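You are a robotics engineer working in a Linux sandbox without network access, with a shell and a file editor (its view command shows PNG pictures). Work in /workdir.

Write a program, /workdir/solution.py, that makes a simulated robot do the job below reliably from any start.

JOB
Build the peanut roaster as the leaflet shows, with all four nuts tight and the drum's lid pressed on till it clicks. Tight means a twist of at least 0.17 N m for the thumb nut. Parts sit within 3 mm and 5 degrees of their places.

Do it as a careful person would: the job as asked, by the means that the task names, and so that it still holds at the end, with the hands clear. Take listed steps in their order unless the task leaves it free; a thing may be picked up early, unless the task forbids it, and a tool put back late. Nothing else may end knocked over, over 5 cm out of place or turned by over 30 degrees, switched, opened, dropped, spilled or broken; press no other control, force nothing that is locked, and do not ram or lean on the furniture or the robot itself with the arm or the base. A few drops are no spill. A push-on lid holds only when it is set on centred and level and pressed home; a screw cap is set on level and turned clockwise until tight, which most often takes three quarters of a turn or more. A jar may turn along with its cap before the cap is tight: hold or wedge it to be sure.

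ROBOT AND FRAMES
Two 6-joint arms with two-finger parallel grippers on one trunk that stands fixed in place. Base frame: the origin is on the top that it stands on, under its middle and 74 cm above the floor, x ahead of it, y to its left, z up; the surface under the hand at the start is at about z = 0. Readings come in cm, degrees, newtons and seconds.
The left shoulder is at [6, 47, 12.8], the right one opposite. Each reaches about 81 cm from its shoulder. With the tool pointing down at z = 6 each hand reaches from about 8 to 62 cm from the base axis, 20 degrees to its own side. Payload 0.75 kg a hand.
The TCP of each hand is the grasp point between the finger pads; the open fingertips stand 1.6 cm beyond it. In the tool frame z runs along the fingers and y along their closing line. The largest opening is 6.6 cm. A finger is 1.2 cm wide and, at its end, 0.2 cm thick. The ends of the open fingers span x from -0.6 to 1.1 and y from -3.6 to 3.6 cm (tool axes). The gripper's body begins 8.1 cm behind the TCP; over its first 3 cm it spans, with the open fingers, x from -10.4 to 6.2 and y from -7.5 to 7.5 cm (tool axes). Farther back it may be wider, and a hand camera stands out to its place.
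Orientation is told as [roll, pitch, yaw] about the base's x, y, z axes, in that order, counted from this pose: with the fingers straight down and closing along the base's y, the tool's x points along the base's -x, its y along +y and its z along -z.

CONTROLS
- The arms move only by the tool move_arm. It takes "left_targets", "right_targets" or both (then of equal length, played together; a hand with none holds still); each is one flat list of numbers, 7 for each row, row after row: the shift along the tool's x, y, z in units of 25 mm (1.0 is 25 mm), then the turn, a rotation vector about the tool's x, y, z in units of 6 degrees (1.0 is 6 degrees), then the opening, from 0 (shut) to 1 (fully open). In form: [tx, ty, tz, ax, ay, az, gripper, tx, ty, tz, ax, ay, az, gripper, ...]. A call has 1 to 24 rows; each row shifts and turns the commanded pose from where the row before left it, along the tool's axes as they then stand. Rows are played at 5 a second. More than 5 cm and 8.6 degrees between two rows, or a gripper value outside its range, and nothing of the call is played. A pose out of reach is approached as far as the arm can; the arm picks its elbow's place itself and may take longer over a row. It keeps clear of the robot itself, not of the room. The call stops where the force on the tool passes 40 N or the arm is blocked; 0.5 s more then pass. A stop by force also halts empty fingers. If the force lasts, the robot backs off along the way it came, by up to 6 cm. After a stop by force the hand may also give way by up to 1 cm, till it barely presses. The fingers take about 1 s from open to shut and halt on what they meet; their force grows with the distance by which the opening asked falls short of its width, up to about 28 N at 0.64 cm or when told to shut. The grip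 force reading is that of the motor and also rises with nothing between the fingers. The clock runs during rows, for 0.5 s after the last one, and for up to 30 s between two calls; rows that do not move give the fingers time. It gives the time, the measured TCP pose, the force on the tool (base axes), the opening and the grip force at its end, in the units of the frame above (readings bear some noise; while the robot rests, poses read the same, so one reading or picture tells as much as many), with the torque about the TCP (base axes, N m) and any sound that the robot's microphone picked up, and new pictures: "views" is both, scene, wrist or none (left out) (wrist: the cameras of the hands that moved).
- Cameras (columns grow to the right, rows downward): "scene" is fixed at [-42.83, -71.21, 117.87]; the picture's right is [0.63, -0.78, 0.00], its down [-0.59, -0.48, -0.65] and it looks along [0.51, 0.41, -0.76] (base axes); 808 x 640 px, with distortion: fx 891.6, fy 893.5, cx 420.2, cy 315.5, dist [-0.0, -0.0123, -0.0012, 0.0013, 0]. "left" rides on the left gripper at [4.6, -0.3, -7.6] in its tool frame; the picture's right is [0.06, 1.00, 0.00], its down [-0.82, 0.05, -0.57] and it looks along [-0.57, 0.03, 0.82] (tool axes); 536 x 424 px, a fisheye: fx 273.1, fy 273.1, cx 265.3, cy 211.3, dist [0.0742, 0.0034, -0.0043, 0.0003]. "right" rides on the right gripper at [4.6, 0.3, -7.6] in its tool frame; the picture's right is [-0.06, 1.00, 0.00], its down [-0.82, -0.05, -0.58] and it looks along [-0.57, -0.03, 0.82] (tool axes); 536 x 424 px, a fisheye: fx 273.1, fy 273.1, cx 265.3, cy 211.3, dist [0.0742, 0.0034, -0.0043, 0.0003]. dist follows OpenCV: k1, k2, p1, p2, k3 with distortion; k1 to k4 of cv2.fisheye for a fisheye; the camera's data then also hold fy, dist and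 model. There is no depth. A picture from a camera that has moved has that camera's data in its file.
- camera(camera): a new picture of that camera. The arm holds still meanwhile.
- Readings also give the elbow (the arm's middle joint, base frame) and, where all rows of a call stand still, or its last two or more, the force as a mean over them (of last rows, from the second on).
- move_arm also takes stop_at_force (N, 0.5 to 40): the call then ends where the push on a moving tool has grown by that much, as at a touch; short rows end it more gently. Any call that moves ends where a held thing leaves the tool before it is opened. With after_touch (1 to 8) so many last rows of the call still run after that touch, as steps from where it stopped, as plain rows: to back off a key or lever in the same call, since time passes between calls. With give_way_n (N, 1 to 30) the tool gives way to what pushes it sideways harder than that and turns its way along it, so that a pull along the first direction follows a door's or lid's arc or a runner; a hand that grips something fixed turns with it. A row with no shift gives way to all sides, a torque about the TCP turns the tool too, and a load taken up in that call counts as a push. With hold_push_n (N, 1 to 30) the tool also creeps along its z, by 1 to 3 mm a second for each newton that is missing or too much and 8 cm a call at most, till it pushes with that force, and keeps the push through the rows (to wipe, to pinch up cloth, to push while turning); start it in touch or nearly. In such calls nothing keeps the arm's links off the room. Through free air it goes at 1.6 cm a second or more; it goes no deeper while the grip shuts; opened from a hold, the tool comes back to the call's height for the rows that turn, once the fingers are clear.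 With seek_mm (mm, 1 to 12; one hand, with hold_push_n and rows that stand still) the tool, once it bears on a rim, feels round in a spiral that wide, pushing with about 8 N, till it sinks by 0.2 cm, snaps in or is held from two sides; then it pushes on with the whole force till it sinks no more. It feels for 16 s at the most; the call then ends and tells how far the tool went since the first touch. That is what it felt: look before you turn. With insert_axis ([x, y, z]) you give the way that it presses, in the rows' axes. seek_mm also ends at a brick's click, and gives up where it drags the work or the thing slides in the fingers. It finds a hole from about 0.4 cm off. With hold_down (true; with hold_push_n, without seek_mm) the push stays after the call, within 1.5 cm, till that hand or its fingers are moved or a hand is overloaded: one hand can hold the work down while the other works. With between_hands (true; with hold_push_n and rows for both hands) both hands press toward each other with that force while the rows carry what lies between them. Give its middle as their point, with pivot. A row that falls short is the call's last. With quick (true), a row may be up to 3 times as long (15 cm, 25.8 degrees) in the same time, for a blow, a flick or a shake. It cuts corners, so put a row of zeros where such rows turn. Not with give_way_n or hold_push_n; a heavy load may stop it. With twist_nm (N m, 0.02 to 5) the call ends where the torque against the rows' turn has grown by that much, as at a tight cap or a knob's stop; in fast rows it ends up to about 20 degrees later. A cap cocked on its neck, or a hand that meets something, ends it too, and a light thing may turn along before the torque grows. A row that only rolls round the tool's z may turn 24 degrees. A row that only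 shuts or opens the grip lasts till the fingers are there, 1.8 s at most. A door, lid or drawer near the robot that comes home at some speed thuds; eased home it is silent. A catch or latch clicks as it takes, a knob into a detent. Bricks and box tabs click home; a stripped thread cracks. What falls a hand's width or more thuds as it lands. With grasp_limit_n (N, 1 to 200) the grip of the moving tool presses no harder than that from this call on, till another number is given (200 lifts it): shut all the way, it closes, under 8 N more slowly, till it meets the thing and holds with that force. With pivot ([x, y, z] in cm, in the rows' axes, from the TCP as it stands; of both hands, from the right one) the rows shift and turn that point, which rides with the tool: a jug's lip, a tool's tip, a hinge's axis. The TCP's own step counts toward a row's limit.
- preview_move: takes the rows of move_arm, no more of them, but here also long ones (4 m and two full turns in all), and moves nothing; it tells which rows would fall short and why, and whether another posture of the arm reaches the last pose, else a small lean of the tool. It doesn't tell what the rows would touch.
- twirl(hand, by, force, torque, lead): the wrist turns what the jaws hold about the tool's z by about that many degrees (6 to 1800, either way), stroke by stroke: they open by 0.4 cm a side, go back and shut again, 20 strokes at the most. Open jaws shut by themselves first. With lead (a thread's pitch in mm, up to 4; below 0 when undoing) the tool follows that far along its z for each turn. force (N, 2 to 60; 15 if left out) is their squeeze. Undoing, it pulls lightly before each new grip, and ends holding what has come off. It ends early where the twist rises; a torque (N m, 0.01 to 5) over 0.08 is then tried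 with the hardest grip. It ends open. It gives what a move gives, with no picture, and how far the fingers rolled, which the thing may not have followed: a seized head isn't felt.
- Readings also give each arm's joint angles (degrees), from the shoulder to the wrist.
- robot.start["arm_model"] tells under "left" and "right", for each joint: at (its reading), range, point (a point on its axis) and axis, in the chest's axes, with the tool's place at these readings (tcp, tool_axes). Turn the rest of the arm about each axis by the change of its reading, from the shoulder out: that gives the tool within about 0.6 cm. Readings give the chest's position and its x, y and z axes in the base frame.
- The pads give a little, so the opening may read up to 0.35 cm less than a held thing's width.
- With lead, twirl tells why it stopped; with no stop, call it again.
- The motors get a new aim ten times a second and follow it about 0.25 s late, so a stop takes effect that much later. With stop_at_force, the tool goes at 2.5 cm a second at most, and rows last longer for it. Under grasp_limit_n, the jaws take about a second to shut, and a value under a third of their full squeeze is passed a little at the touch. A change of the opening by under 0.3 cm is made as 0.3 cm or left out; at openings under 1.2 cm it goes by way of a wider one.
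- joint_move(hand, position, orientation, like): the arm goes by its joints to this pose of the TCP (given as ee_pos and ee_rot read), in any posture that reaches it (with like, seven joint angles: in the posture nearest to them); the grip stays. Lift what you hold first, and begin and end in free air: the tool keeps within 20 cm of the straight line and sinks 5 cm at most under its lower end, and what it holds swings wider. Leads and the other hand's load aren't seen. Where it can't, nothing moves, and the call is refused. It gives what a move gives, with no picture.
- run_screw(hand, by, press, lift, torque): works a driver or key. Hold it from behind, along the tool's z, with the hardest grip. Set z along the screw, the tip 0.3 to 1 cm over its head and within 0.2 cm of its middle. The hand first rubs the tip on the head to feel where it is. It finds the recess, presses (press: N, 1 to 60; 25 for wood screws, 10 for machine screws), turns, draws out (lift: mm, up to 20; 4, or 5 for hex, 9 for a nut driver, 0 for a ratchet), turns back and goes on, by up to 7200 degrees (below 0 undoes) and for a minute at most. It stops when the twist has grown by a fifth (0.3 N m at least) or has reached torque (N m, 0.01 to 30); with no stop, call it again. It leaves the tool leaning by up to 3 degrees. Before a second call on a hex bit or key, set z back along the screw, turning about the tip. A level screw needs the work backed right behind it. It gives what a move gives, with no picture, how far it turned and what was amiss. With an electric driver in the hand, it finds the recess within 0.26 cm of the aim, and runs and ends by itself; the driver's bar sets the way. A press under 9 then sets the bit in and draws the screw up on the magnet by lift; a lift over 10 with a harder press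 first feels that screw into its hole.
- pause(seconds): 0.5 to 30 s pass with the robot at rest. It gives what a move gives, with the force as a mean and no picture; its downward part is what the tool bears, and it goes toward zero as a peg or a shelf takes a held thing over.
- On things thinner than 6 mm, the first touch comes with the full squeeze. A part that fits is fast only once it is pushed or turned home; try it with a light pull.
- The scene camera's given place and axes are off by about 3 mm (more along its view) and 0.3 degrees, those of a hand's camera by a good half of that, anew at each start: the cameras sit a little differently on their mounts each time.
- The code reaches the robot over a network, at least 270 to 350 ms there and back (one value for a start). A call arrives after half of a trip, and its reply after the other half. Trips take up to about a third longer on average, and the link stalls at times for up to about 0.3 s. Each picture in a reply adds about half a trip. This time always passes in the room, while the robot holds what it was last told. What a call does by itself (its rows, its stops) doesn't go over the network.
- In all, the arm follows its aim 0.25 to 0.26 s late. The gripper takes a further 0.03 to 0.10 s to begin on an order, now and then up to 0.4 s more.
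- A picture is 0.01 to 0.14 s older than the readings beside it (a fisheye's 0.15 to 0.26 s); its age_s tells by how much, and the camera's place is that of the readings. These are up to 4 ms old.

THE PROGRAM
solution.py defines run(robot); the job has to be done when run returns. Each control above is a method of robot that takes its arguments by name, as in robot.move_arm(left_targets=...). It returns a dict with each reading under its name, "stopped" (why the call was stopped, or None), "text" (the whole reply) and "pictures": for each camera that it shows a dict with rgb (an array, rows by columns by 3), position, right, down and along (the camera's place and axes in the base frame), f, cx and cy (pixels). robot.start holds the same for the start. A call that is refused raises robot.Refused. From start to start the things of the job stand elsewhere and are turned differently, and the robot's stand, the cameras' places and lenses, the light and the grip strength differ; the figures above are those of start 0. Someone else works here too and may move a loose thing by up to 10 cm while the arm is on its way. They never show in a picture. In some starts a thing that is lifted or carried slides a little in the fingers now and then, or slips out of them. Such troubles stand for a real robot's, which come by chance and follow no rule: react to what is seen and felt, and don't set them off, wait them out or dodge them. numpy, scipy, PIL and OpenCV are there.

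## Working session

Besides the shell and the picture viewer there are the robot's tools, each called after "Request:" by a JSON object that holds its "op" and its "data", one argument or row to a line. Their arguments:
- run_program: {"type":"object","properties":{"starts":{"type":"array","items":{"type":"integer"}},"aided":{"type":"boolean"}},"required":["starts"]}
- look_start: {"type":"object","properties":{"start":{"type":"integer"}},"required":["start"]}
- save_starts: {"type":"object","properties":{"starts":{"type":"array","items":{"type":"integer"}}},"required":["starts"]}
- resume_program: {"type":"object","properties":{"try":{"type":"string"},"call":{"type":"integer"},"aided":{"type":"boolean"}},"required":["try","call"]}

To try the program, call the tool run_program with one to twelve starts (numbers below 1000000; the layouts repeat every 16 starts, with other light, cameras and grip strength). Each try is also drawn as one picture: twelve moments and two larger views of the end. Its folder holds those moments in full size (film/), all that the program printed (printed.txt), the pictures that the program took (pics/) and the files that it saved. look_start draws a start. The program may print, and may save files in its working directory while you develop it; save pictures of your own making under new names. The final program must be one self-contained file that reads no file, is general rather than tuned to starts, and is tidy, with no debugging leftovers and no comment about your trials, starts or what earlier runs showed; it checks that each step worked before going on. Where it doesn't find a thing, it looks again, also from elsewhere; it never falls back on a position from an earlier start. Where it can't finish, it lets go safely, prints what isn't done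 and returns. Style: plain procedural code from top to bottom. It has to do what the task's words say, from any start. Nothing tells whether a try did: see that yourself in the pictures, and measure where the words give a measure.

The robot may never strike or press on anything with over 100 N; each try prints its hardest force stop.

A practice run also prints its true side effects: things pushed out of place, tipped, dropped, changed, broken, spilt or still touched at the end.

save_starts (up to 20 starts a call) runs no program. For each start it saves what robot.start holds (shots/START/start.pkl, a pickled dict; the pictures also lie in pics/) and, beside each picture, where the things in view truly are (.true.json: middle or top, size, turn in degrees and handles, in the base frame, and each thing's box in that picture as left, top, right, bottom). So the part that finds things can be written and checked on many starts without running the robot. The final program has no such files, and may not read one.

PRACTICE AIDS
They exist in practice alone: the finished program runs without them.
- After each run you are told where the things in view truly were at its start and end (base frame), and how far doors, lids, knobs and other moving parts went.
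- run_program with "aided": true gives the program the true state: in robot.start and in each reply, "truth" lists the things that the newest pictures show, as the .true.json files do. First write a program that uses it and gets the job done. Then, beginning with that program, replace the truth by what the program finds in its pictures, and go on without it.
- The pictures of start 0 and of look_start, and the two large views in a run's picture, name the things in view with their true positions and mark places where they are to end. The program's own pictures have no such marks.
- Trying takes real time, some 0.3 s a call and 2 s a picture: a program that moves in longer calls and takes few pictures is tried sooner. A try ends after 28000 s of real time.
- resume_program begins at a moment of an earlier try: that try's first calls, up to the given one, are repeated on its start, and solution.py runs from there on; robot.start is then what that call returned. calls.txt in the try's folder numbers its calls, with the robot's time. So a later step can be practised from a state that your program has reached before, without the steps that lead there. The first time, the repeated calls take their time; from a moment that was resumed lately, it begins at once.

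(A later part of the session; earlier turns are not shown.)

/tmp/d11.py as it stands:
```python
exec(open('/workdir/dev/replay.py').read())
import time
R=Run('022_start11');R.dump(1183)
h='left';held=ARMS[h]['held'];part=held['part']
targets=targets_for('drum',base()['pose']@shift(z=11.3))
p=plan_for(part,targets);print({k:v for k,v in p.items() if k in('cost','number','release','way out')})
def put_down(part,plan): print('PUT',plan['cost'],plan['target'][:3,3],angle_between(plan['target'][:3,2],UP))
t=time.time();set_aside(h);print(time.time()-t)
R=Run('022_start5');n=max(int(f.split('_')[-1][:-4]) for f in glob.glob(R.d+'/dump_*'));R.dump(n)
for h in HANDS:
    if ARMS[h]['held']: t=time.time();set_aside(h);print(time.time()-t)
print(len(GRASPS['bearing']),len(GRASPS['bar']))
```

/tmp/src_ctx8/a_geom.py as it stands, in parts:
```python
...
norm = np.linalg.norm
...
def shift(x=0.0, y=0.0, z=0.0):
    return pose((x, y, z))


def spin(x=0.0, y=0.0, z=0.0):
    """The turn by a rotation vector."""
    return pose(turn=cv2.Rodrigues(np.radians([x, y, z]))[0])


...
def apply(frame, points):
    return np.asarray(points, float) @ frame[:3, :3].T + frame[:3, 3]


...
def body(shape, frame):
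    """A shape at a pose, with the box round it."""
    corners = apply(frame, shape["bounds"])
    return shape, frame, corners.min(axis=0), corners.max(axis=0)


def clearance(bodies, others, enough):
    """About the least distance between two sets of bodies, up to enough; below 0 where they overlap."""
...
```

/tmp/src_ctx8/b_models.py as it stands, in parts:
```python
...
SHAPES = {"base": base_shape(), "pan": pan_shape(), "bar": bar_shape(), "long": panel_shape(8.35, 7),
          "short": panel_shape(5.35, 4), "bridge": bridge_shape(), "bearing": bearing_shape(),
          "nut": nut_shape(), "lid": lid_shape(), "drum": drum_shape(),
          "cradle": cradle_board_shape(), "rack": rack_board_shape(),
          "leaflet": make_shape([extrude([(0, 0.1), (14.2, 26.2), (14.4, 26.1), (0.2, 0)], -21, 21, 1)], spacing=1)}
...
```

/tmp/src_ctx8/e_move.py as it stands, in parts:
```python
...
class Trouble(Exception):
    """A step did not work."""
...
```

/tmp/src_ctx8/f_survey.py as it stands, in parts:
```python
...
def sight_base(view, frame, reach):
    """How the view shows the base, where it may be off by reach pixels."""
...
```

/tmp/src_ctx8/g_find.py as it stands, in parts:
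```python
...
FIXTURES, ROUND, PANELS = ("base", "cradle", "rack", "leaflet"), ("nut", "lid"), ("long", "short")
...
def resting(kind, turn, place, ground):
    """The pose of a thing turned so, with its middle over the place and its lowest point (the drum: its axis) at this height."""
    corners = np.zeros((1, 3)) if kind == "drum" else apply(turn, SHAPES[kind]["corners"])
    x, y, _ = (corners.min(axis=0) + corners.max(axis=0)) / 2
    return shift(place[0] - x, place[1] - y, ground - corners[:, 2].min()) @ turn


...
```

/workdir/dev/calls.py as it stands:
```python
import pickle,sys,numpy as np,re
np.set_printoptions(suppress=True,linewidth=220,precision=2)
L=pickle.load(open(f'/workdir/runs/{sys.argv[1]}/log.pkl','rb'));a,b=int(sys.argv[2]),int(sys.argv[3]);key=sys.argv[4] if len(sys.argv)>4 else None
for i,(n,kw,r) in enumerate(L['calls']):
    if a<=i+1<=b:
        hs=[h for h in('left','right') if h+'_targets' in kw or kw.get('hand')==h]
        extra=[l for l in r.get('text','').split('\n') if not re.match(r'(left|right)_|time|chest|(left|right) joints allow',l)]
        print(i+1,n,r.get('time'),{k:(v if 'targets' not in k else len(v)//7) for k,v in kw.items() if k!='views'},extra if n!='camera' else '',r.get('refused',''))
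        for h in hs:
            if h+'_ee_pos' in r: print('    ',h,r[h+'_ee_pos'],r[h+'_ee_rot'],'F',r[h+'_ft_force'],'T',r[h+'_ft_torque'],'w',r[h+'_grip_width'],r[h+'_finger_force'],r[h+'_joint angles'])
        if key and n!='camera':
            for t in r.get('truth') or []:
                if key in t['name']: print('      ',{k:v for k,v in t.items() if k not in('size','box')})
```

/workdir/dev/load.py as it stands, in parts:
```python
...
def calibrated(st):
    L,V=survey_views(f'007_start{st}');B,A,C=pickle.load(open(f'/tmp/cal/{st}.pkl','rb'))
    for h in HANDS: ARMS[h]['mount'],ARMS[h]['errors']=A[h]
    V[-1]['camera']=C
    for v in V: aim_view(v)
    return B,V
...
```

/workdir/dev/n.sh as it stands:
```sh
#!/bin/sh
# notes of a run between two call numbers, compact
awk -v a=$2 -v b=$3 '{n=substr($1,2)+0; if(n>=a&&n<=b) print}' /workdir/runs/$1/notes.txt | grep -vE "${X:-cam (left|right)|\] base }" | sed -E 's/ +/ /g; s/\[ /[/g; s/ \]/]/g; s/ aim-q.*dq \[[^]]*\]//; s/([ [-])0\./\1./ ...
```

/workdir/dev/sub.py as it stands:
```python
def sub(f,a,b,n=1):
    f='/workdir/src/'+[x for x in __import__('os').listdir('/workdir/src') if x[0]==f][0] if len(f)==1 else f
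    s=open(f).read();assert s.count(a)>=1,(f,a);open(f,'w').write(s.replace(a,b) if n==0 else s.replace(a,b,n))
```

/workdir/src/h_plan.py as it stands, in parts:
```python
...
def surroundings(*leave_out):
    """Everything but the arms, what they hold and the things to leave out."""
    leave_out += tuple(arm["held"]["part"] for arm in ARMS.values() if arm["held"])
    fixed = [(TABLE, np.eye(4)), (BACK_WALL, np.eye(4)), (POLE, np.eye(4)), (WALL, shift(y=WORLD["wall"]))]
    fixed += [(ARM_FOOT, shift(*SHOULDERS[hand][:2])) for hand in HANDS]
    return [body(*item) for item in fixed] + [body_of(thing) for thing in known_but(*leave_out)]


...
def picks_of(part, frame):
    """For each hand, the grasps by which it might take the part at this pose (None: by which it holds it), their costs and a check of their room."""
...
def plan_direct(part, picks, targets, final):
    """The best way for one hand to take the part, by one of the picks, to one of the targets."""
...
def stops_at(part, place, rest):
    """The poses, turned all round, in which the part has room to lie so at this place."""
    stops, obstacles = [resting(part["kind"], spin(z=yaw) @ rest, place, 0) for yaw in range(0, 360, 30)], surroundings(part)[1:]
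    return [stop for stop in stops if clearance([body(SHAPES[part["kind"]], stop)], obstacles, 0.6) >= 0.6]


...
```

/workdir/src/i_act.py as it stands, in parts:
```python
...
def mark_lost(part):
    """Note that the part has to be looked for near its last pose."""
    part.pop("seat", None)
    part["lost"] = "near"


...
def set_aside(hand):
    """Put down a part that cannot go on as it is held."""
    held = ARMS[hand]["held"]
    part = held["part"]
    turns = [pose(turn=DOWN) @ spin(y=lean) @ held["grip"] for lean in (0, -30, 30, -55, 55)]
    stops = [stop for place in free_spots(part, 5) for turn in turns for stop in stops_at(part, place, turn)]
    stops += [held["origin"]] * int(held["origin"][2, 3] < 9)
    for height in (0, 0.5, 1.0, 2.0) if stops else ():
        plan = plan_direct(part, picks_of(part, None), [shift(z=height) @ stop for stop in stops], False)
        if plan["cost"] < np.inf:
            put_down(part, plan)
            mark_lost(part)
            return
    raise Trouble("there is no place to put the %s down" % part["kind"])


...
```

```bash
cd /workdir && cat src/g_find.py
```

```text
# ---------------------------------------------------------------- finding things by colour and outline

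COLOURS = {"base": "dark", "bar": "dark", "pan": "steel", "drum": "steel", "long": "blue", "short": "blue", "bridge": "red",
           "bearing": "brass", "nut": "brass", "lid": "brass", "cradle": "wood", "rack": "wood", "leaflet": "paper"}
# Limits of the logarithms of red over green, blue over green and green, counted from those of the table.
HUES = {"dark": (0.035, 0.24, -0.16, 0.14, -9, -0.36), "steel": (0.04, 0.17, -0.12, 0.1, -0.65, 9),
        "blue": (-9, 0.03, 0.12, 9, -9, 9), "red": (0.5, 9, -0.3, 9, -9, 9), "brass": (0.1, 9, -9, -0.54, -9, 9),
        "wood": (0.17, 0.45, -0.52, -0.14, -9, 9), "paper": (0.04, 0.2, -0.15, 0.1, 0.05, 9),
        "table": (-0.1, 0.04, -0.08, 0.06, -0.9, 9)}
FIXTURES, ROUND, PANELS = ("base", "cradle", "rack", "leaflet"), ("nut", "lid"), ("long", "short")
RESTS = {"bar": [np.eye(4), spin(x=90), spin(x=-90), spin(x=180)], "pan": [np.eye(4)],
         "long": [np.eye(4), spin(x=90), spin(x=-90)], "short": [np.eye(4), spin(x=90), spin(x=-90)],
         "bridge": [np.eye(4), spin(x=86), spin(x=-86)], "lid": [np.eye(4), spin(x=135)],
         "bearing": [np.eye(4), spin(x=180)] + [spin(x=turn) for turn in (-90, 90)] + [spin(y=turn) for turn in (-90, 90)],
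         "nut": [spin(x=turn) for turn in range(-135, 181, 45)],
         "drum": [spin(x=roll) for roll in (0, -25, 25, -55, 55)]}
LEANS = {"bar": [spin(x=turn) for turn in (-135, -45, 45, 135)], "pan": [spin(x=turn) for turn in (-25, 25, 180)] + [spin(y=-15), spin(y=15)],
         "long": [spin(x=turn) for turn in (-70, -45, -20, 20, 45, 70)], "short": [spin(x=turn) for turn in (-70, -45, -20, 20, 45, 70)],
         "bridge": [spin(x=turn) for turn in (-115, -55, -25, 25, 55, 115, 180)], "lid": [spin(x=turn) for turn in (30, 60, 90, 180)],
         "bearing": [spin(*turn * axis) for turn in (-135, -45, 45, 135) for axis in np.eye(3)[:2]], "nut": [],
         "drum": [spin(x=roll) for roll in (-150, -120, -85, 85, 120, 150, 180)]}
# The turns after which a part looks much the same.
FLIPS = {kind: turned_about((0, 0, height), spin(x=180)) for kind, height in (("long", 2.55), ("short", 2.55), ("bar", 1.0), ("nut", 0.975), ("lid", 0.535))}
FLIPS["drum"] = spin(z=180)
COUNTS = {"drum": 1, "pan": 1, "long": 2, "short": 2, "bridge": 2, "lid": 1, "bearing": 2, "nut": 4, "bar": 4}
FLOOR = np.stack(np.meshgrid(np.arange(0, 72, 0.5), np.arange(-68, 68, 0.5), 0.0, indexing="ij"), axis=-1)[:, :, 0]


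def hue_of(view):
    levels = np.log(cv2.GaussianBlur(view["lens"]["rgb"].astype(np.float32), (0, 0), 0.8) + 8)
    return cv2.transform(levels, np.float32([[1, -1, 0], [0, -1, 1], [0, 1, 0]]))


def learn_table_colour(views):
    """Note how one camera shows the table, which fills most of its views."""
    points, samples = FLOOR[20::4, 20:-20:4].reshape(-1, 3), []
    for view in views:
        pixels = pixels_of(view, points)
        x, y = pixels[in_picture(view, pixels, 20) & unhidden(view, points, ())].astype(int).T
        samples.append(hue_of(view)[y, x])
    samples = np.vstack(samples)
    greenish = samples[samples[:, 0] < np.percentile(samples[:, 0], 45)]
    alike = np.abs(samples - np.median(greenish, axis=0))[:, :2].max(axis=1) < 0.04
    TABLE_HUES[views[0]["hand"]] = np.median(samples[alike], axis=0)


def colour_map(view, colour):
    """From 0 to 1, how well each pixel has this colour."""
    if "colours" not in view:
        hue, view["colours"] = hue_of(view) - TABLE_HUES[view["hand"]], {}
        for name, limits in HUES.items():
            margin = np.minimum(hue - np.float32(limits[::2]), np.float32(limits[1::2]) - hue) / np.float32([0.04, 0.05, 0.25])
            view["colours"][name] = (255 * np.clip(0.5 + margin.min(axis=2), 0, 1)).astype(np.uint8)
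    return view["colours"][colour] / np.float32(255)


def evidence(view, colour, known):
    """1 where the view shows this colour, -1 where it shows another, 0 where it shows the robot or a known thing."""
    covered = view.setdefault("covered", {})
    if "robot" not in covered:
        robot = view["robot"] + [(ARM_FOOT, shift(*SHOULDERS[hand][:2])) for hand in HANDS]
        covered["robot"] = np.any([grown(silhouette(view, *item), 3) for item in robot], axis=0)
    blind = covered["robot"].copy()
    for thing in known:
        key = thing["pose"].tobytes()
        if COLOURS[thing["kind"]] != "wood":
            if key not in covered:
                outline = grown(silhouette(view, SHAPES[thing["kind"]], thing["pose"]), 2) > 0
                covered[key] = outline & ((colour_map(view, COLOURS[thing["kind"]]) > 0.2) | (thing["kind"] in ("leaflet", "drum")))
            blind |= covered[key]
    return (2 * colour_map(view, colour) - 1) * ~blind


def agreement(views, maps, height):
    """For each place over the floor plan, how far the views agree that it has the colour."""
    sums, weights = 0, 0.7
    for view, colour in zip(views, maps):
        pixels = pixels_of(view, FLOOR + [0, 0, height]).astype(np.float32)
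        votes = cv2.remap(colour, pixels, None, cv2.INTER_LINEAR) * in_picture(view, pixels, 12)
        sums, weights = sums + votes, weights + np.abs(votes)
    return sums / weights


def find_table_edge(views):
    """How far to the left the table goes."""
    table = agreement(views, [evidence(view, "table", []) for view in views], 0)[30:-10].mean(axis=0)
    return FLOOR[0, np.argmax(np.cumsum(np.where(FLOOR[0, :, 1] < 50, 1, table))), 1]


def spots(views, maps, known, heights, size, count):
    """The places on the table where a patch of about this size has the colour, the best first."""
    usable = (FLOOR[..., 1] < WORLD["edge"]) & (np.min([norm(FLOOR - SHOULDERS[hand], axis=2) for hand in HANDS], axis=0) < 70)
    usable &= norm(FLOOR, axis=2) > 7
    for leaflet in (thing for thing in known if thing["kind"] == "leaflet"):
        x, y, _ = np.moveaxis(apply(inv(leaflet["pose"]), FLOOR), 2, 0)
        usable &= (x < -0.5) | (np.abs(y) > 21.5)
    layers = [np.maximum(agreement(views, maps, height), 0) * usable for height in heights]
    layers = [cv2.GaussianBlur(layer, (0, 0), size) - 0.7 * cv2.GaussianBlur(layer, (0, 0), 2.5 * size) for layer in layers]
    best, level, found = np.max(layers, axis=0), np.argmax(layers, axis=0), []
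    while len(found) < count and best.max() > 0.03:
        at = np.unravel_index(best.argmax(), best.shape)
        found.append(FLOOR[at] + [0, 0, heights[level[at]]])
        best[norm(FLOOR - FLOOR[at], axis=2) < 1 + min(1.5 * size, 2.5)] = 0
    return found


def best_views(views, place, radius, count):
    """The numbers of the views that show most of a ball round the place."""
    points = place + radius * 0.7 * box(-1, 1, -1, 1, 0, 0.3)
    worth = [np.mean(in_picture(view, pixels_of(view, points), 10) & unhidden(view, points, ())) ** 2
             * view["lens"]["f"] * (view["camera"][2, 3] - place[2]) / np.sum((view["camera"][:3, 3] - place) ** 2) for view in views]
    return [i for i in np.argsort(worth)[::-1][:count] if worth[i] > 0.5]


def colour_fit(views, maps, shape, frame):
    """How far the colour fills the shape's outline and stops there."""
    sums = np.zeros((2, 2))
    for view, colour in zip(views, maps):
        inside = silhouette(view, shape, frame)
        for row, mask in zip(sums, (inside, grown(inside, 4) - grown(inside, 1))):
            votes = colour[mask > 0]
            row += votes.sum(), np.abs(votes).sum() + 0.15 * len(votes) + 1
    return sums[0, 0] / sums[0, 1] - 0.5 * sums[1, 0] / sums[1, 1]


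def resting(kind, turn, place, ground):
    """The pose of a thing turned so, with its middle over the place and its lowest point (the drum: its axis) at this height."""
    corners = np.zeros((1, 3)) if kind == "drum" else apply(turn, SHAPES[kind]["corners"])
    x, y, _ = (corners.min(axis=0) + corners.max(axis=0)) / 2
    return shift(place[0] - x, place[1] - y, ground - corners[:, 2].min()) @ turn


def blockers_near(things, place, reach):
    return [(SHAPES[thing["kind"]], thing["pose"]) for thing in things
            if norm(apply(thing["pose"], SHAPES[thing["kind"]]["middle"]) - place) < reach + SHAPES[thing["kind"]]["radius"]]


def squared(kind, frame):
    """The same pose, with a round part turned about its own axis till its x axis lies level."""
    if kind not in ROUND or abs(frame[2, 2]) > 0.995:
        return frame
    level = unit(np.cross(UP, frame[:3, 2]))
    return pose(frame[:3, 3], np.c_[level, np.cross(frame[:3, 2], level), frame[:3, 2]])


def judge(kind, frame, views, maps, known, spreads=(3, 2, 2, 1.5, 1, 1)):
    """Fit a thing of this kind from a pose near its own, and tell how convincing that is."""
    shape = SHAPES[kind]
    doubt = [1, 1, 0.03, 0.1, 0.1, 5] if kind in FIXTURES else [1, 1, 1, 12, 12, 12]
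    fit = fit_shape(views, shape, frame, doubt, blockers_near(known, frame[:3, 3], shape["radius"] + 8), spreads)
    fit["pose"] = squared(kind, fit["pose"])
    sunk = max(0.0, -0.3 - apply(fit["pose"], shape["corners"])[:, 2].min())
    return dict(fit, kind=kind, merit=fit["score"] + 0.3 * colour_fit(views, maps, shape, fit["pose"]) - 0.2 * sunk - 0.04 * (fit["pose"][2, 2] < -0.4))


def climb(views, maps, shape, frame):
    """Turn and slide the shape step by step as long as it fits the views better."""
    rises = (-0.6, -0.3, 0, 0.3, 0.6)
    best = slide_jointly(views, maps, shape, frame, 1.0, rises)
    for angle in (16, 8, 4):
        for _ in range(4):
            middle = apply(best[1], shape["middle"])
            turned = [turned_about(middle, spin(*(way * axis))) @ best[1] for axis in best[1][:3, :3].T for way in (-angle, angle)]
            better = max((slide_jointly(views, maps, shape, start, 1.0, rises) for start in turned), key=lambda found: found[0])
            if better[0] <= best[0]:
                break
            best = better
    return best


def search_near(kind, place, views, maps, known, turns, grounds, thorough=False):
    """The likeliest pose of a thing of this kind near the place."""
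    shape = SHAPES[kind]
    chosen = best_views(views, place, min(shape["radius"], 8), 10 if kind == "drum" else 6)
    if not chosen:
        return {"merit": -1.0}
    views, maps, rises = [views[i] for i in chosen], [maps[i] for i in chosen], np.array(grounds) - grounds[0]
    rough = [slide_jointly(views[:4], maps, shape, resting(kind, turn, place, grounds[0]), 1 + min(0.45 * shape["radius"], 4), rises)
             for turn in turns]
    fine, twist = [], min(20 / shape["radius"], 5)
    for _, frame in sorted(rough, key=lambda found: -found[0])[:6]:
        turned = [turned_about(apply(frame, shape["middle"]), spin(z=yaw)) @ frame for yaw in (-twist, 0, twist)]
        fine.append(max((slide_jointly(views, maps, shape, start, 1.3, (-0.5, 0, 0.5)) for start in turned), key=lambda found: found[0]))
    fine = sorted(fine, key=lambda found: -found[0])[:4 if thorough else 3]
    fine += [climb(views[:4], maps, shape, frame) for _, frame in fine if thorough]
    best = max((judge(kind, frame, views, maps, known) for _, frame in fine), key=lambda fit: fit["merit"])
    alike = [FLIPS[kind]] if kind in FLIPS else []
    if kind == "drum" and best["merit"] > 0.4:
        alike = [flip @ spin(x=roll) for flip in (np.eye(4), FLIPS[kind]) for roll in range(-120, 121, 10)]
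    return max([best] + [judge(kind, best["pose"] @ turn, views, maps, known) for turn in alike], key=lambda fit: fit["merit"])


def turns_of(kind, thorough):
    """The ways in which a part may lie."""
    step = 30 if kind in ROUND else 15 if kind == "bearing" else 10
    return [spin(z=yaw) @ rest for rest in RESTS[kind] + LEANS[kind] * thorough for yaw in range(0, 360 if kind == "lid" else 180, step)
            if yaw == 0 or kind not in ROUND or abs(rest[2, 2]) < 0.99]


def find_part(kind, views, known, thorough, tried):
    """The likeliest part of a kind that is none of the known things, or None.

    It is looked for on the table and the boards, and if thorough also leaning or lying on other things.
    """
    maps = [evidence(view, COLOURS[kind], known) for view in views]
    heights = np.arange(0.5, 13, 1.0) if thorough else {"drum": (5, 8), "long": (0.5, 2.5, 4.5), "short": (0.5, 2.5, 4.5)}.get(kind, (0.8, 1.7, 2.6))
    size = 1.3 if kind == "bar" else 0.6 * SHAPES[kind]["radius"] ** 0.8
    best = {"merit": FOUND - 0.08 * (kind == "drum")}
    for place in spots(views, maps, known, heights, size, 4 if thorough else 10):
        key = (*place, thorough)
        if key not in tried:
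            grounds = (4.3, 5.3, 6.5, 7.8) if kind == "drum" else (0, 0.5, 1)
            if thorough:
                grounds = max(place[2] - 3.5, 4.3) + np.arange(5) if kind == "drum" else max(place[2] - 2.5, 0) + np.arange(0, 2.6, 0.5)
            tried[key] = search_near(kind, place, views, maps, known, turns_of(kind, thorough), grounds, thorough)
        if tried[key]["merit"] > best["merit"] and is_apart(tried[key], known):
            best = tried[key]
        if is_sure(best, kind):
            break
    return best if "pose" in best else None


def is_sure(fit, kind):
    return fit["merit"] > SURE - 0.15 * (kind == "drum")


def is_apart(thing, others):
    """Whether the thing does not lie deep in one of the others."""
    shape = SHAPES[thing["kind"]]
    for other in others:
        points = apply(inv(other["pose"]) @ thing["pose"], shape["skin"])
        if np.mean(depth_outside(SHAPES[other["kind"]], points) < (0.15 if COLOURS[other["kind"]] == COLOURS[thing["kind"]] else -0.1)) > 0.4:
            return False
    return True


def find_board(kind, side, views, known):
    """The wooden board on this side."""
    maps = [evidence(view, "wood", known) for view in views]
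    wood = ((agreement(views, maps, 1) > -0.3) * (side * FLOOR[..., 1] > 0)).astype(np.float32)
    offsets, guesses = FLOOR[:101, :101] - FLOOR[50, 50], []
    for yaw in range(-45, 45):
        beyond = (np.abs(apply(spin(z=-yaw), offsets)) - SHAPES[kind]["corners"].max(axis=0))[..., :2].max(axis=2)
        merits = cv2.filter2D(wood, -1, (np.clip(-2 * beyond, -1, 1) * (np.abs(beyond) < 3)).astype(np.float32), borderType=cv2.BORDER_CONSTANT)
        guesses.append((merits.max(), pose(FLOOR[np.unravel_index(merits.argmax(), merits.shape)]) @ spin(z=yaw)))
    frame = max(guesses, key=lambda guess: guess[0])[1]
    chosen = best_views(views, frame[:3, 3], 10, 8)
    views, maps = [views[i] for i in chosen], [maps[i] for i in chosen]
    return judge(kind, slide_jointly(views, maps, SHAPES[kind], frame, 0.6, [0])[1], views, maps, known)


def find_leaflet(views, known):
    maps = [evidence(view, "paper", known) for view in views]
    return search_near("leaflet", np.array([60.0, 1, 12]), views, maps, known, [spin(z=yaw) for yaw in range(-20, 21, 4)], [0])


def find_racked_panels(rack, views, known):
    """The panels that stand in the rack's slots."""
    panels = [{"kind": kind, "pose": rack["pose"] @ shift(x, y, 1)} for kind, x, y in RACK_SLOTS]
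    for _ in range(2):
        for number, panel in enumerate(panels):
            others = known + panels[:number] + panels[number + 1:]
            near = [views[i] for i in best_views(views, panel["pose"][:3, 3] + 3 * UP, 6, 6)]
            maps = [evidence(view, "blue", others) for view in near]
            blockers = blockers_near(others, panel["pose"][:3, 3], 12)
            frame = slide_jointly(near, maps, SHAPES[panel["kind"]], panel["pose"], 0.6, [0], blockers)[1]
            panels[number] = judge(panel["kind"], frame, near, maps, others)
    return [panel for panel in panels if panel["merit"] > FOUND - 0.08]


TABLE_HUES = {}
FOUND, SURE = 0.58, 0.78
```

```bash
cd /workdir && cat > /tmp/e2.py <<'E'
exec(open('dev/sub.py').read())
sub('h','''    stops, obstacles = [resting(part["kind"], spin(z=yaw) @ rest, place, 0) for yaw in range(0, 360, 30)], surroundings(part)[1:]
    return [stop for stop in stops if clearance([body(SHAPES[part["kind"]], stop)], obstacles, 0.6) >= 0.6]''',
'''    shape, obstacles = SHAPES[part["kind"]], surroundings(part)[1:]
    stops = [resting(part["kind"], spin(z=yaw) @ rest, place, 0) for yaw in range(0, 360, 30)]
    stops = [shift(z=-apply(stop, shape["corners"])[:, 2].min()) @ stop for stop in stops]
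    return [stop for stop in stops if clearance([body(shape, stop)], obstacles, 0.6) >= 0.6]''')
s=open('src/i_act.py').read()
a=s.index('    stops += [held["origin"]]');b=s.index('    raise Trouble("there is no place')
s=s[:a]+'''    back = [held["origin"]] * int(held["origin"][2, 3] < 9 and part["kind"] not in PANELS)
    low = [stop for stop in stops if apply(stop, SHAPES[part["kind"]]["middle"])[2] < 4]
    for choices in filter(None, [low + back, stops] + [[shift(z=height) @ stop for stop in stops] for height in (0.5, 1, 2)]):
        plan = plan_direct(part, picks_of(part, None), choices, False)
        if plan["cost"] < np.inf:
            put_down(part, plan)
            mark_lost(part)
            return
'''+s[b:]
open('src/i_act.py','w').write(s)
E
python /tmp/e2.py; python /tmp/d11.py; sed -n 1,200p src/f_survey.py | sed -n 24,90p; cat dev/cache.py
```

```text
{'cost': np.float64(77.85566068773748), 'number': np.int64(6), 'release': 5.459999999999999, 'way out': array([0., 0., 1.])}
PUT 0.23505767207480485 [14.91  3.99  7.59] 41.94871729959995
0.55159592628479
PUT 1.6911805706957344 [16.7   0.79  2.22] 90.45093636073665
0.23463916778564453
202 1252

def search_base(scene):
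    """The base's likeliest pose on the table in front of the robot."""
    dark, eye = evidence(scene, "dark", []), scene["camera"][:3, 3]
    found = [slide_shape(scene, SHAPES["base"], shift(33, 0) @ spin(z=yaw), 90, 3 * dark) for yaw in range(-180, 0, 4)]
    starts = []
    for _, frame in sorted(found, key=lambda item: -item[0])[:6]:
        place = eye + (frame[:3, 3] - eye) * eye[2] / (eye[2] - frame[2, 3])
        starts.append(slide_shape(scene, SHAPES["base"], pose(place) @ spin(z=heading(frame[:3, 0])), 8, dark)[1])
    return best_fit([scene], SHAPES["base"], starts, [2, 2, 0.3, 0.3, 0.3, 5])


def sight_base(view, frame, reach):
    """How the view shows the base, where it may be off by reach pixels."""
    shape, starts = SHAPES["base"], [frame]
    if reach:
        roll = view["camera"][:3, 2] * (1 if view["hand"] else 0)
        turned = [pose(frame[:3, 3]) @ spin(*(angle * roll)) @ pose(turn=frame[:3, :3]) for angle in (-6, -3, 0, 3, 6)]
        starts = [found[1] for found in sorted((slide_shape(view, shape, start, reach) for start in turned), key=lambda found: -found[0])[:2]]
    fit = best_fit([view], shape, starts, [2, 2, 2, 4, 4, 4])
    spread = inv(fit["information"] + 1e-2 * np.eye(6)) + np.diag(SIGHTING_NOISE ** 2)
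    return dict(fit, view=view, seen=inv(view["camera"]) @ fit["pose"], weight=np.linalg.cholesky(inv(spread)).T)


def solve_errors(sightings, base, told_scene):
    """The arms' errors, the scene camera's pose and the base's pose that explain the sightings best."""
    def unpack(x):
        errors = {hand: arm_errors(hand, x[18 * i:18 * i + 18] * ARM_DOUBT) for i, hand in enumerate(HANDS)}
        return errors, told_scene @ step_pose(x[36:42] * SCENE_DOUBT), base @ shift(*x[42:44]) @ spin(z=x[44])

    def misses(x):
        errors, scene, frame = unpack(x)
        rows = []
        for sighting in sightings:
            hand = sighting["view"]["hand"]
            camera = true_tool(errors[hand], hand, sighting["view"]["postures"][hand][0]) @ ARMS[hand]["mount"] if hand else scene
            miss = sighting["weight"] @ pose_step(inv(camera @ sighting["seen"]) @ frame)
            rows.append(miss / (1 + miss @ miss / 25) ** 0.35)
        return np.concatenate(rows + [x[:42]])

    solution = least_squares(misses, np.zeros(45), max_nfev=15, ftol=1e-3)
    return unpack(solution.x)


def calibrate(views, scene):
    """Find the base, and from its pictures how far the arms and cameras are from where they are read."""
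    for hand in HANDS:
        calibrate_mount(hand, [view for view in views if view["hand"] == hand])
    learn_table_colour([scene])
    found, told_scene = search_base(scene), scene["camera"]
    base = pose([*found["pose"][:2, 3], 0]) @ spin(z=wrap(heading(found["pose"][:3, 0]) + 90, 180) - 90)
    for reach in (40, 0):
        near = [aim_view(view) for view in views if norm(view["camera"][:2, 3] - base[:2, 3]) < 30] + [scene]
        sightings = [sight_base(view, base, reach) for view in near]
        sightings = [sighting for sighting in sightings if sighting["length"] > 300]
        errors, scene["camera"], base = solve_errors(sightings, base, told_scene)
        for hand in HANDS:
            ARMS[hand]["errors"] = errors[hand]
    WORLD["scene"] = scene["camera"]
    for view in views + [scene]:
        aim_view(view)
    for hand in HANDS:
        learn_table_colour([view for view in views if view["hand"] == hand])
    return base


def cached_survey():
    import pickle, os, hashlib
    s = ROBOT["reply"]
    key = hashlib.md5(repr([list(s["pictures"][c]["position"]) for c in ("scene", "left", "right")] + [s["pictures"]["scene"]["f"]]).encode()).hexdigest()[:10]
    f = "/workdir/cache/%s.pkl" % key
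    if os.path.exists(f):
        w, arms, hues = pickle.load(open(f, "rb"))
        WORLD.update(w); TABLE_HUES.update(hues); WORLD["wall"] = w["edge"] + 2.5
        for h in HANDS: ARMS[h].update(arms[h])
        drive({hand: [PARK * SIGNS[hand]] for hand in HANDS})
    else:
        survey()
        data = (WORLD, {h: {k: ARMS[h][k] for k in ("mount", "errors")} for h in HANDS}, TABLE_HUES)
        pickle.dump(data, open("survey.pkl", "wb"))
        try: pickle.dump(data, open(f, "wb"))
        except Exception as e: print("no cache", e)
    WORLD["key"] = key
    print(key, " ".join("%s%.2f" % (t["kind"][:3], t.get("merit", 0)) for t in WORLD["things"]))
```

```bash
cd /workdir && cat dev/load.py | head -50; sed -n 1,9p src/f_survey.py; cat dev/logwrap.py; cat dev/build.sh; cat dev/mock.py | head -60
```

```text
exec(open('/workdir/dev/off.py').read())
exec(open('/workdir/src/e_move.py').read());exec(open('/workdir/src/g_find.py').read())
def load_run(name):
    """-> log, list of (call number, camera, picture, reply before)"""
    d=f'/workdir/runs/{name}'
    L=pickle.load(open(d+'/log.pkl','rb'))
    files={c:sorted(glob.glob(f'{d}/pics/*_{c}.png'),key=lambda f:int(os.path.basename(f).split('_')[0])) for c in ('left','right','scene')}
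    def rgb(n,c):
        f=files[c].pop(0)
        return cv2.imread(f)[:,:,::-1].copy()
    for c,p in L['start']['pictures'].items(): p['rgb']=rgb(0,c)
    out=[];last=L['start']
    for i,(nm,kw,r) in enumerate(L['calls']):
        if 'time' in r: last=r
        for c,p in (r.get('pictures') or {}).items():
            p['rgb']=rgb(i+1,c);out.append((i+1,c,p,last,r))
    return L,out
class Fake:
    def __init__(s,start): s.start=start
def survey_views(name):
    L,P=load_run(name);connect(Fake(L['start']));V=[]
    for n,c,p,last,r in P:
        ROBOT['reply']=last;V.append(dict(view_from(None if c=='scene' else c,p),n=n,truth=r.get('truth')))
    return L,V
DEBUG=True
def truth_pose(t):
    return t
KINDS={'roaster base':'base','ash pan':'pan','grate bar':'bar','long side panel':'long','short end panel':'short','red bridge':'bridge','brass bearing':'bearing','roasting drum':'drum','thumb nut':'nut'}
def truth_pose(t):
    k=KINDS[t['name']];yaw=t['yaw']+(90 if k in('bridge','bearing') else 0)
    return k,pose(t['centre'])@spin(z=yaw)@shift(*-SHAPES[k]['middle'])
def calibrated(st):
    L,V=survey_views(f'007_start{st}');B,A,C=pickle.load(open(f'/tmp/cal/{st}.pkl','rb'))
    for h in HANDS: ARMS[h]['mount'],ARMS[h]['errors']=A[h]
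    V[-1]['camera']=C
    for v in V: aim_view(v)
    return B,V
def ortho(V,z,x,y,k=8,frame=np.eye(4),best=None):
    Y,X=np.meshgrid(np.arange(y[1],y[0],-1/k),np.arange(x[1],x[0],-1/k));P=apply(frame,np.stack([X,Y,0*Y+z],-1));ims=[];ws=[]
    for v in V:
        if not v['hand']: continue
        px=pixels_of(v,P).astype(np.float32);m=np.zeros((424,536),np.uint8)
        for s,f in v['robot']: m|=silhouette(v,s,f)
        m=cv2.dilate(m,np.ones((9,9),np.uint8))
        ok=in_picture(v,px,8)&(cv2.remap(m,px,None,cv2.INTER_NEAREST)==0)
        im=cv2.remap(v['lens']['rgb'],px,None,cv2.INTER_CUBIC).astype(np.float32)
        d=v['camera'][:3,3]-P;w=(d[...,2]/norm(d,axis=-1)**2)**6*ok
        ims.append(im);ws.append(w)
    ims=np.array(ims);ws=np.array(ws)
    return ((ims*ws[...,None]).sum(0)/(ws.sum(0)[...,None]+1e-30)).astype(np.uint8)


# ---------------------------------------------------------------- finding the base and calibrating the arms

ARM_DOUBT = np.array([1, 0.7, 0.7, 3, 2, 3, 0.35, 0.35, 0.15, 0.3, 0.4, 0.3, 0.04, 0.04, 0.06, 0.2, 0.2, 0.2])
SCENE_DOUBT = np.array([0.3, 0.3, 0.6, 0.3, 0.3, 0.3])
SIGHTING_NOISE = np.array([0.03, 0.03, 0.04, 0.15, 0.15, 0.1])




# ---- development log
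import pickle, time, traceback
DEVLOG = {"calls": [], "notes": []}
class Logged:
    def __init__(self, robot):
        self.robot, self.start, self.Refused = robot, robot.start, robot.Refused
        DEVLOG["start"] = self.strip(robot.start)
    def strip(self, r):
        return dict(r, pictures={c: {k: v for k, v in p.items() if k != "rgb"} for c, p in (r.get("pictures") or {}).items()})
    def __getattr__(self, name):
        def f(**kw):
            try:
                r = getattr(self.robot, name)(**kw)
            except self.Refused as e:
                DEVLOG["calls"].append((name, kw, {"refused": str(e)})); note("REFUSED", name, str(e)[:300]); raise
            DEVLOG["calls"].append((name, kw, self.strip(r)))
            if r.get("stopped"): note("STOPPED", name, r["stopped"])
            return r
        return f
def note(*words):
    np.set_printoptions(suppress=True, linewidth=250, precision=2)
    line = "[%d %.0fs] " % (len(DEVLOG["calls"]), ROBOT["reply"]["time"]) + " ".join(("%.2f" % w) if isinstance(w, float) else str(w) for w in words)
    DEVLOG["notes"].append(line)
    with open("notes.txt", "a") as f: f.write(line + "\n")
real_run = run
def run(robot):
    t0 = time.time()
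    try:
        real_run(Logged(robot))
    except Exception:
        print(traceback.format_exc()[-1500:])
    finally:
        pickle.dump(DEVLOG, open("log.pkl", "wb")); print("real %.0f cpu %.0f" % (time.time() - t0, time.process_time()))
#!/bin/sh
cd /workdir; cat "$@" > solution.py; python3 -c "import ast;ast.parse(open('solution.py').read())" && wc -l solution.py
"""Runs solution.py on an ideal robot with stubbed vision, to catch slips in the code: mock.py <start with cached survey>"""
import sys,pickle,os,time,traceback,numpy as np
st=int(sys.argv[1]);os.makedirs('/tmp/mock',exist_ok=True);os.chdir('/tmp/mock')
if os.path.exists('notes.txt'): os.remove('notes.txt')
G={};exec(compile(open('/workdir/solution.py').read(),'solution.py','exec'),G);globals().update({k:v for k,v in G.items() if k[:2]!='__'})
start=pickle.load(open(f'/workdir/shots/{st}/start.pkl','rb'))
class Mock:
    class Refused(Exception): pass
    def __init__(s):
        s.start=start;s.T={h:read_tool(start,h) for h in HANDS};s.w={h:6.6 for h in HANDS};s.t=0
    def reply(s,dt):
        s.t+=dt;r=dict(start,time=s.t,stopped=None,text='chest axes',pictures={},truth=[])
        for h in HANDS:
            q=joints_for(h,s.T[h]);q=q+droop(h,q,ARMS[h]['way']);T=tool_at(h,q)
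            r[h+'_ee_pos']=T[:3,3].tolist();r[h+'_ee_rot']=Rotation.from_matrix(T[:3,:3]@DOWN).as_euler('xyz',degrees=True).tolist();r[h+'_grip_width']=s.w[h]
        f=sys._getframe()
        while f:
            if f.f_code.co_name=='press_lid' and f.f_locals.get('depth',0)>1: r['text']+='\nheard: snap'
            if f.f_code.co_name=='firm_stroke' and f.f_locals.get('roll',-99)>0:
                for h in HANDS: r[h+'_ft_torque']=[0,0,.4]
            f=f.f_back
        s.last=r;return r
    def move_arm(s,**k):
        for h in HANDS:
            if h+'_targets' in k:
                rows=np.array(k[h+'_targets']).reshape(-1,7);assert 1<=len(rows)<=24
                for row in rows:
                    d=row[:6]*ROW_UNITS
                    assert norm(d[:3])<=5 and (norm(d[3:])<=8.6 or (norm(d[:5])<1e-6 and abs(d[5])<=24)) and 0<=row[6]<=1,row
                    s.T[h]=s.T[h]@step_pose(d);w=row[6]*6.6
                    if w<0.1:
                        f=sys._getframe()
                        while f and 'grasp' not in f.f_locals: f=f.f_back
                        w=(ARMS[h]['held']['width'] if ARMS[h]['held'] else f.f_locals['grasp'].get('width',2.4) if f else 2.4)-0.05
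                    s.w[h]=w
        return s.reply(len(rows)/5+.8)
    def joint_move(s,hand,position,orientation,like=None):
        s.T[hand]=pose(position,Rotation.from_euler('xyz',orientation,degrees=True).as_matrix()@DOWN);return s.reply(1)
    def pause(s,seconds): return s.reply(seconds)
    def twirl(s,**k): return s.reply(10)
    def camera(s,camera):
        p=dict(start['pictures'][camera])
        if camera!='scene':
            C=read_tool(s.last,camera)@ARMS[camera]['told mount'];p.update(position=C[:3,3],right=C[:3,0],down=C[:3,1],along=C[:3,2])
        return {'pictures':{camera:p}}
real_fit=G['fit_shape']
def fake_fit(views,shape,frame,doubt,blockers=(),spreads=(1,),prior=None,axes=np.eye(3)):
    r=real_fit(views,shape,frame,doubt,blockers,(1,),prior,axes);return dict(r,pose=frame if prior is None else prior,score=0.75)
G['fit_shape']=fake_fit;G['slide_jointly']=lambda views,maps,shape,frame,*a,**k:(0.5,frame);G['colour_fit']=lambda *a:0.8
G['checkpoint']=lambda tag:None
if len(sys.argv)>2: exec(open(sys.argv[2]).read())
G['run'](Mock())
```

```bash
cd /workdir && dev/n.sh 022_start9 1642 1656; python dev/calls.py 022_start9 1648 1653 bearing | cut -c1-260 | grep -v "'tilt': 0"
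```

```text
[1644 3219s] FOUND bearing .80 [34.46 14.16 1.08] tilt 89.54 true [.1 .1 -.] tilt 90
[1644 3219s] PICK bearing left [34.46 14.16 1.08] 88.21 stopover w 2.20
[1646 3232s] look bearing merit .91 .65 moved [.03 -.02 -.03 1.34 -.02 -.95]
[1649 3237s] look bearing merit .99 .67 moved [.05 .03 .01 .88 -.04 -.25]
[1649 3237s] reach bearing [.99 -.29 -1.45 1.25 -.15 -.52] [-4.0, 6.9, 28.0]
[1651 3239s] STOPPED move_arm stopped in row 3 (left hand): the force on the tool passed its limit at 40 N (the readings are from 
[1652 3241s] look bearing merit .99 .67 moved [-.02 .01 -. .95 .21 -.11]
[1652 3241s] reach bearing [.97 -.24 -1.44 1.19 -.13 -1.11] [.4, 1.6, 6.8]
[1653 3243s] TROUBLE the bearing was not where it had been seen
1648 move_arm 3237.0 {'left_targets': 4} ['hardest press of base, trunk or arm so far: 45 N', 'stops so far: 2'] 
     left [33.89, 13.32, 4.02] [-4.3, 33.9, 22.5] F [-4.0, 6.9, 28.0] T [0.56, 0.5, -0.2] w 3.71 4.6 [36.7, 31.5, 0.0, 87.9, 32.0, 77.6, 48.7]
       {'name': 'brass bearing', 'centre': [33.1, 13.5, 1.1], 'yaw': 114.0, 'tilt': 90, 'foot_top_z': [0.0, 2.2]}
1649 camera None {'camera': 'left'}  
1650 move_arm 3238.8 {'left_targets': 1} ['hardest press of base, trunk or arm so far: 45 N', 'stops so far: 2'] 
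     left [33.86, 13.37, 4.02] [-3.8, 34.4, 22.3] F [-2.8, 1.6, 11.6] T [0.1, 0.12, 0.12] w 3.57 0.1 [36.7, 32.0, 0.0, 87.2, 31.8, 78.6, 48.6]
       {'name': 'brass bearing', 'centre': [33.1, 13.5, 1.1], 'yaw': 118.0, 'tilt': 90, 'foot_top_z': [0.0, 2.2]}
1651 move_arm 3240.6 {'left_targets': 3} ['hardest press of base, trunk or arm so far: 45 N', 'stops so far: 3, the hardest at 40 N', 'stopped in row 3 (left hand): the force on the tool passed its limit at 40 N (the readings are from after the stop); the comm
     left [33.93, 13.37, 4.0] [-3.8, 34.9, 23.0] F [0.4, 1.6, 6.8] T [0.12, 0.02, -0.04] w 3.58 0.4 [36.4, 32.0, 0.0, 87.4, 32.4, 78.6, 48.8]
       {'name': 'brass bearing', 'centre': [33.1, 13.5, 1.1], 'yaw': 139.0, 'tilt': 90, 'foot_top_z': [0.0, 2.2]}
1652 camera None {'camera': 'left'}  
1653 move_arm 3243.2 {'left_targets': 5} ['hardest press of base, trunk or arm so far: 45 N', 'stops so far: 3, the hardest at 40 N'] 
     left [34.11, 13.21, 10.73] [-5.0, 34.4, 21.9] F [-0.9, -0.6, -2.9] T [-0.07, -0.04, 0.04] w 3.58 0.0 [36.4, 26.7, 0.0, 82.4, 31.8, 86.7, 53.4]
       {'name': 'brass bearing', 'centre': [33.1, 13.5, 1.1], 'yaw': 25.0, 'tilt': 90, 'foot_top_z': [0.0, 2.2]}
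```

```bash
cd /workdir && cat > /tmp/cs.py <<'E'
exec(open('/workdir/dev/load.py').read());exec(open('/workdir/src/f_survey.py').read())
for st in (0,3,5,8,11):
    B,V=calibrated(st)
    near=[v for v in V[:-1] if norm(v["camera"][:2, 3] - B[:2, 3]) < 30]+V[-1:]
    S=[sight_base(v,B,0) for v in near]
    print(st,[(str(s['view']['hand'])[0],round(s['score'],2)) for s in S if s['length']>300])
    S=[sight_base(v,shift(4,3)@B@spin(z=20),0) for v in near]
    print('  wrong',[(str(s['view']['hand'])[0],round(s['score'],2)) for s in S if s['length']>300])
E
python /tmp/cs.py | sed 's/np.float64//g; s/[()'"'"']//g'
```

```text
0 [l, 0.57, l, 0.69, l, 0.68, l, 0.58, l, 0.65, l, 0.62, r, 0.51, r, 0.57, r, 0.54, r, 0.53, r, 0.59, r, 0.6, r, 0.5, N, 0.6]
  wrong [l, 0.13, l, 0.15, l, 0.14, l, 0.18, l, 0.13, l, 0.16, l, 0.16, r, 0.1, r, 0.14, r, 0.11, r, 0.09, r, 0.15, r, 0.12, N, 0.16]
3 [l, 0.45, l, 0.57, l, 0.58, l, 0.5, l, 0.54, l, 0.52, r, 0.55, r, 0.52, r, 0.47, r, 0.52, r, 0.54, r, 0.53, r, 0.46, N, 0.61]
  wrong [l, 0.13, l, 0.12, l, 0.11, l, 0.12, l, 0.08, l, 0.11, l, 0.12, r, 0.09, r, 0.14, r, 0.09, r, 0.09, r, 0.13, r, 0.12, N, 0.14]
5 [l, 0.44, l, 0.57, l, 0.54, l, 0.46, l, 0.52, l, 0.54, l, 0.54, r, 0.58, r, 0.58, r, 0.59, r, 0.63, r, 0.63, r, 0.52, N, 0.53]
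  wrong [l, 0.13, l, 0.08, l, 0.08, l, 0.09, l, 0.07, l, 0.08, l, 0.11, r, 0.1, r, 0.15, r, 0.1, r, 0.11, r, 0.15, r, 0.16, N, 0.14]
8 [l, 0.58, l, 0.68, l, 0.67, l, 0.59, l, 0.64, l, 0.66, l, 0.63, r, 0.59, r, 0.58, r, 0.59, r, 0.61, r, 0.63, r, 0.51, N, 0.6]
  wrong [l, 0.19, l, 0.15, l, 0.15, l, 0.15, l, 0.13, l, 0.11, l, 0.13, r, 0.11, r, 0.15, r, 0.11, r, 0.08, r, 0.16, r, 0.18, N, 0.15]
11 [l, 0.6, l, 0.68, l, 0.68, l, 0.61, l, 0.62, l, 0.62, r, 0.45, l, 0.55, r, 0.51, r, 0.49, r, 0.54, r, 0.55, r, 0.56, r, 0.46, N, 0.58]
  wrong [l, 0.16, l, 0.15, l, 0.13, l, 0.18, l, 0.11, l, 0.13, r, 0.06, l, 0.17, r, 0.11, r, 0.14, r, 0.09, r, 0.15, r, 0.13, r, 0.13, N, 0.16]
```

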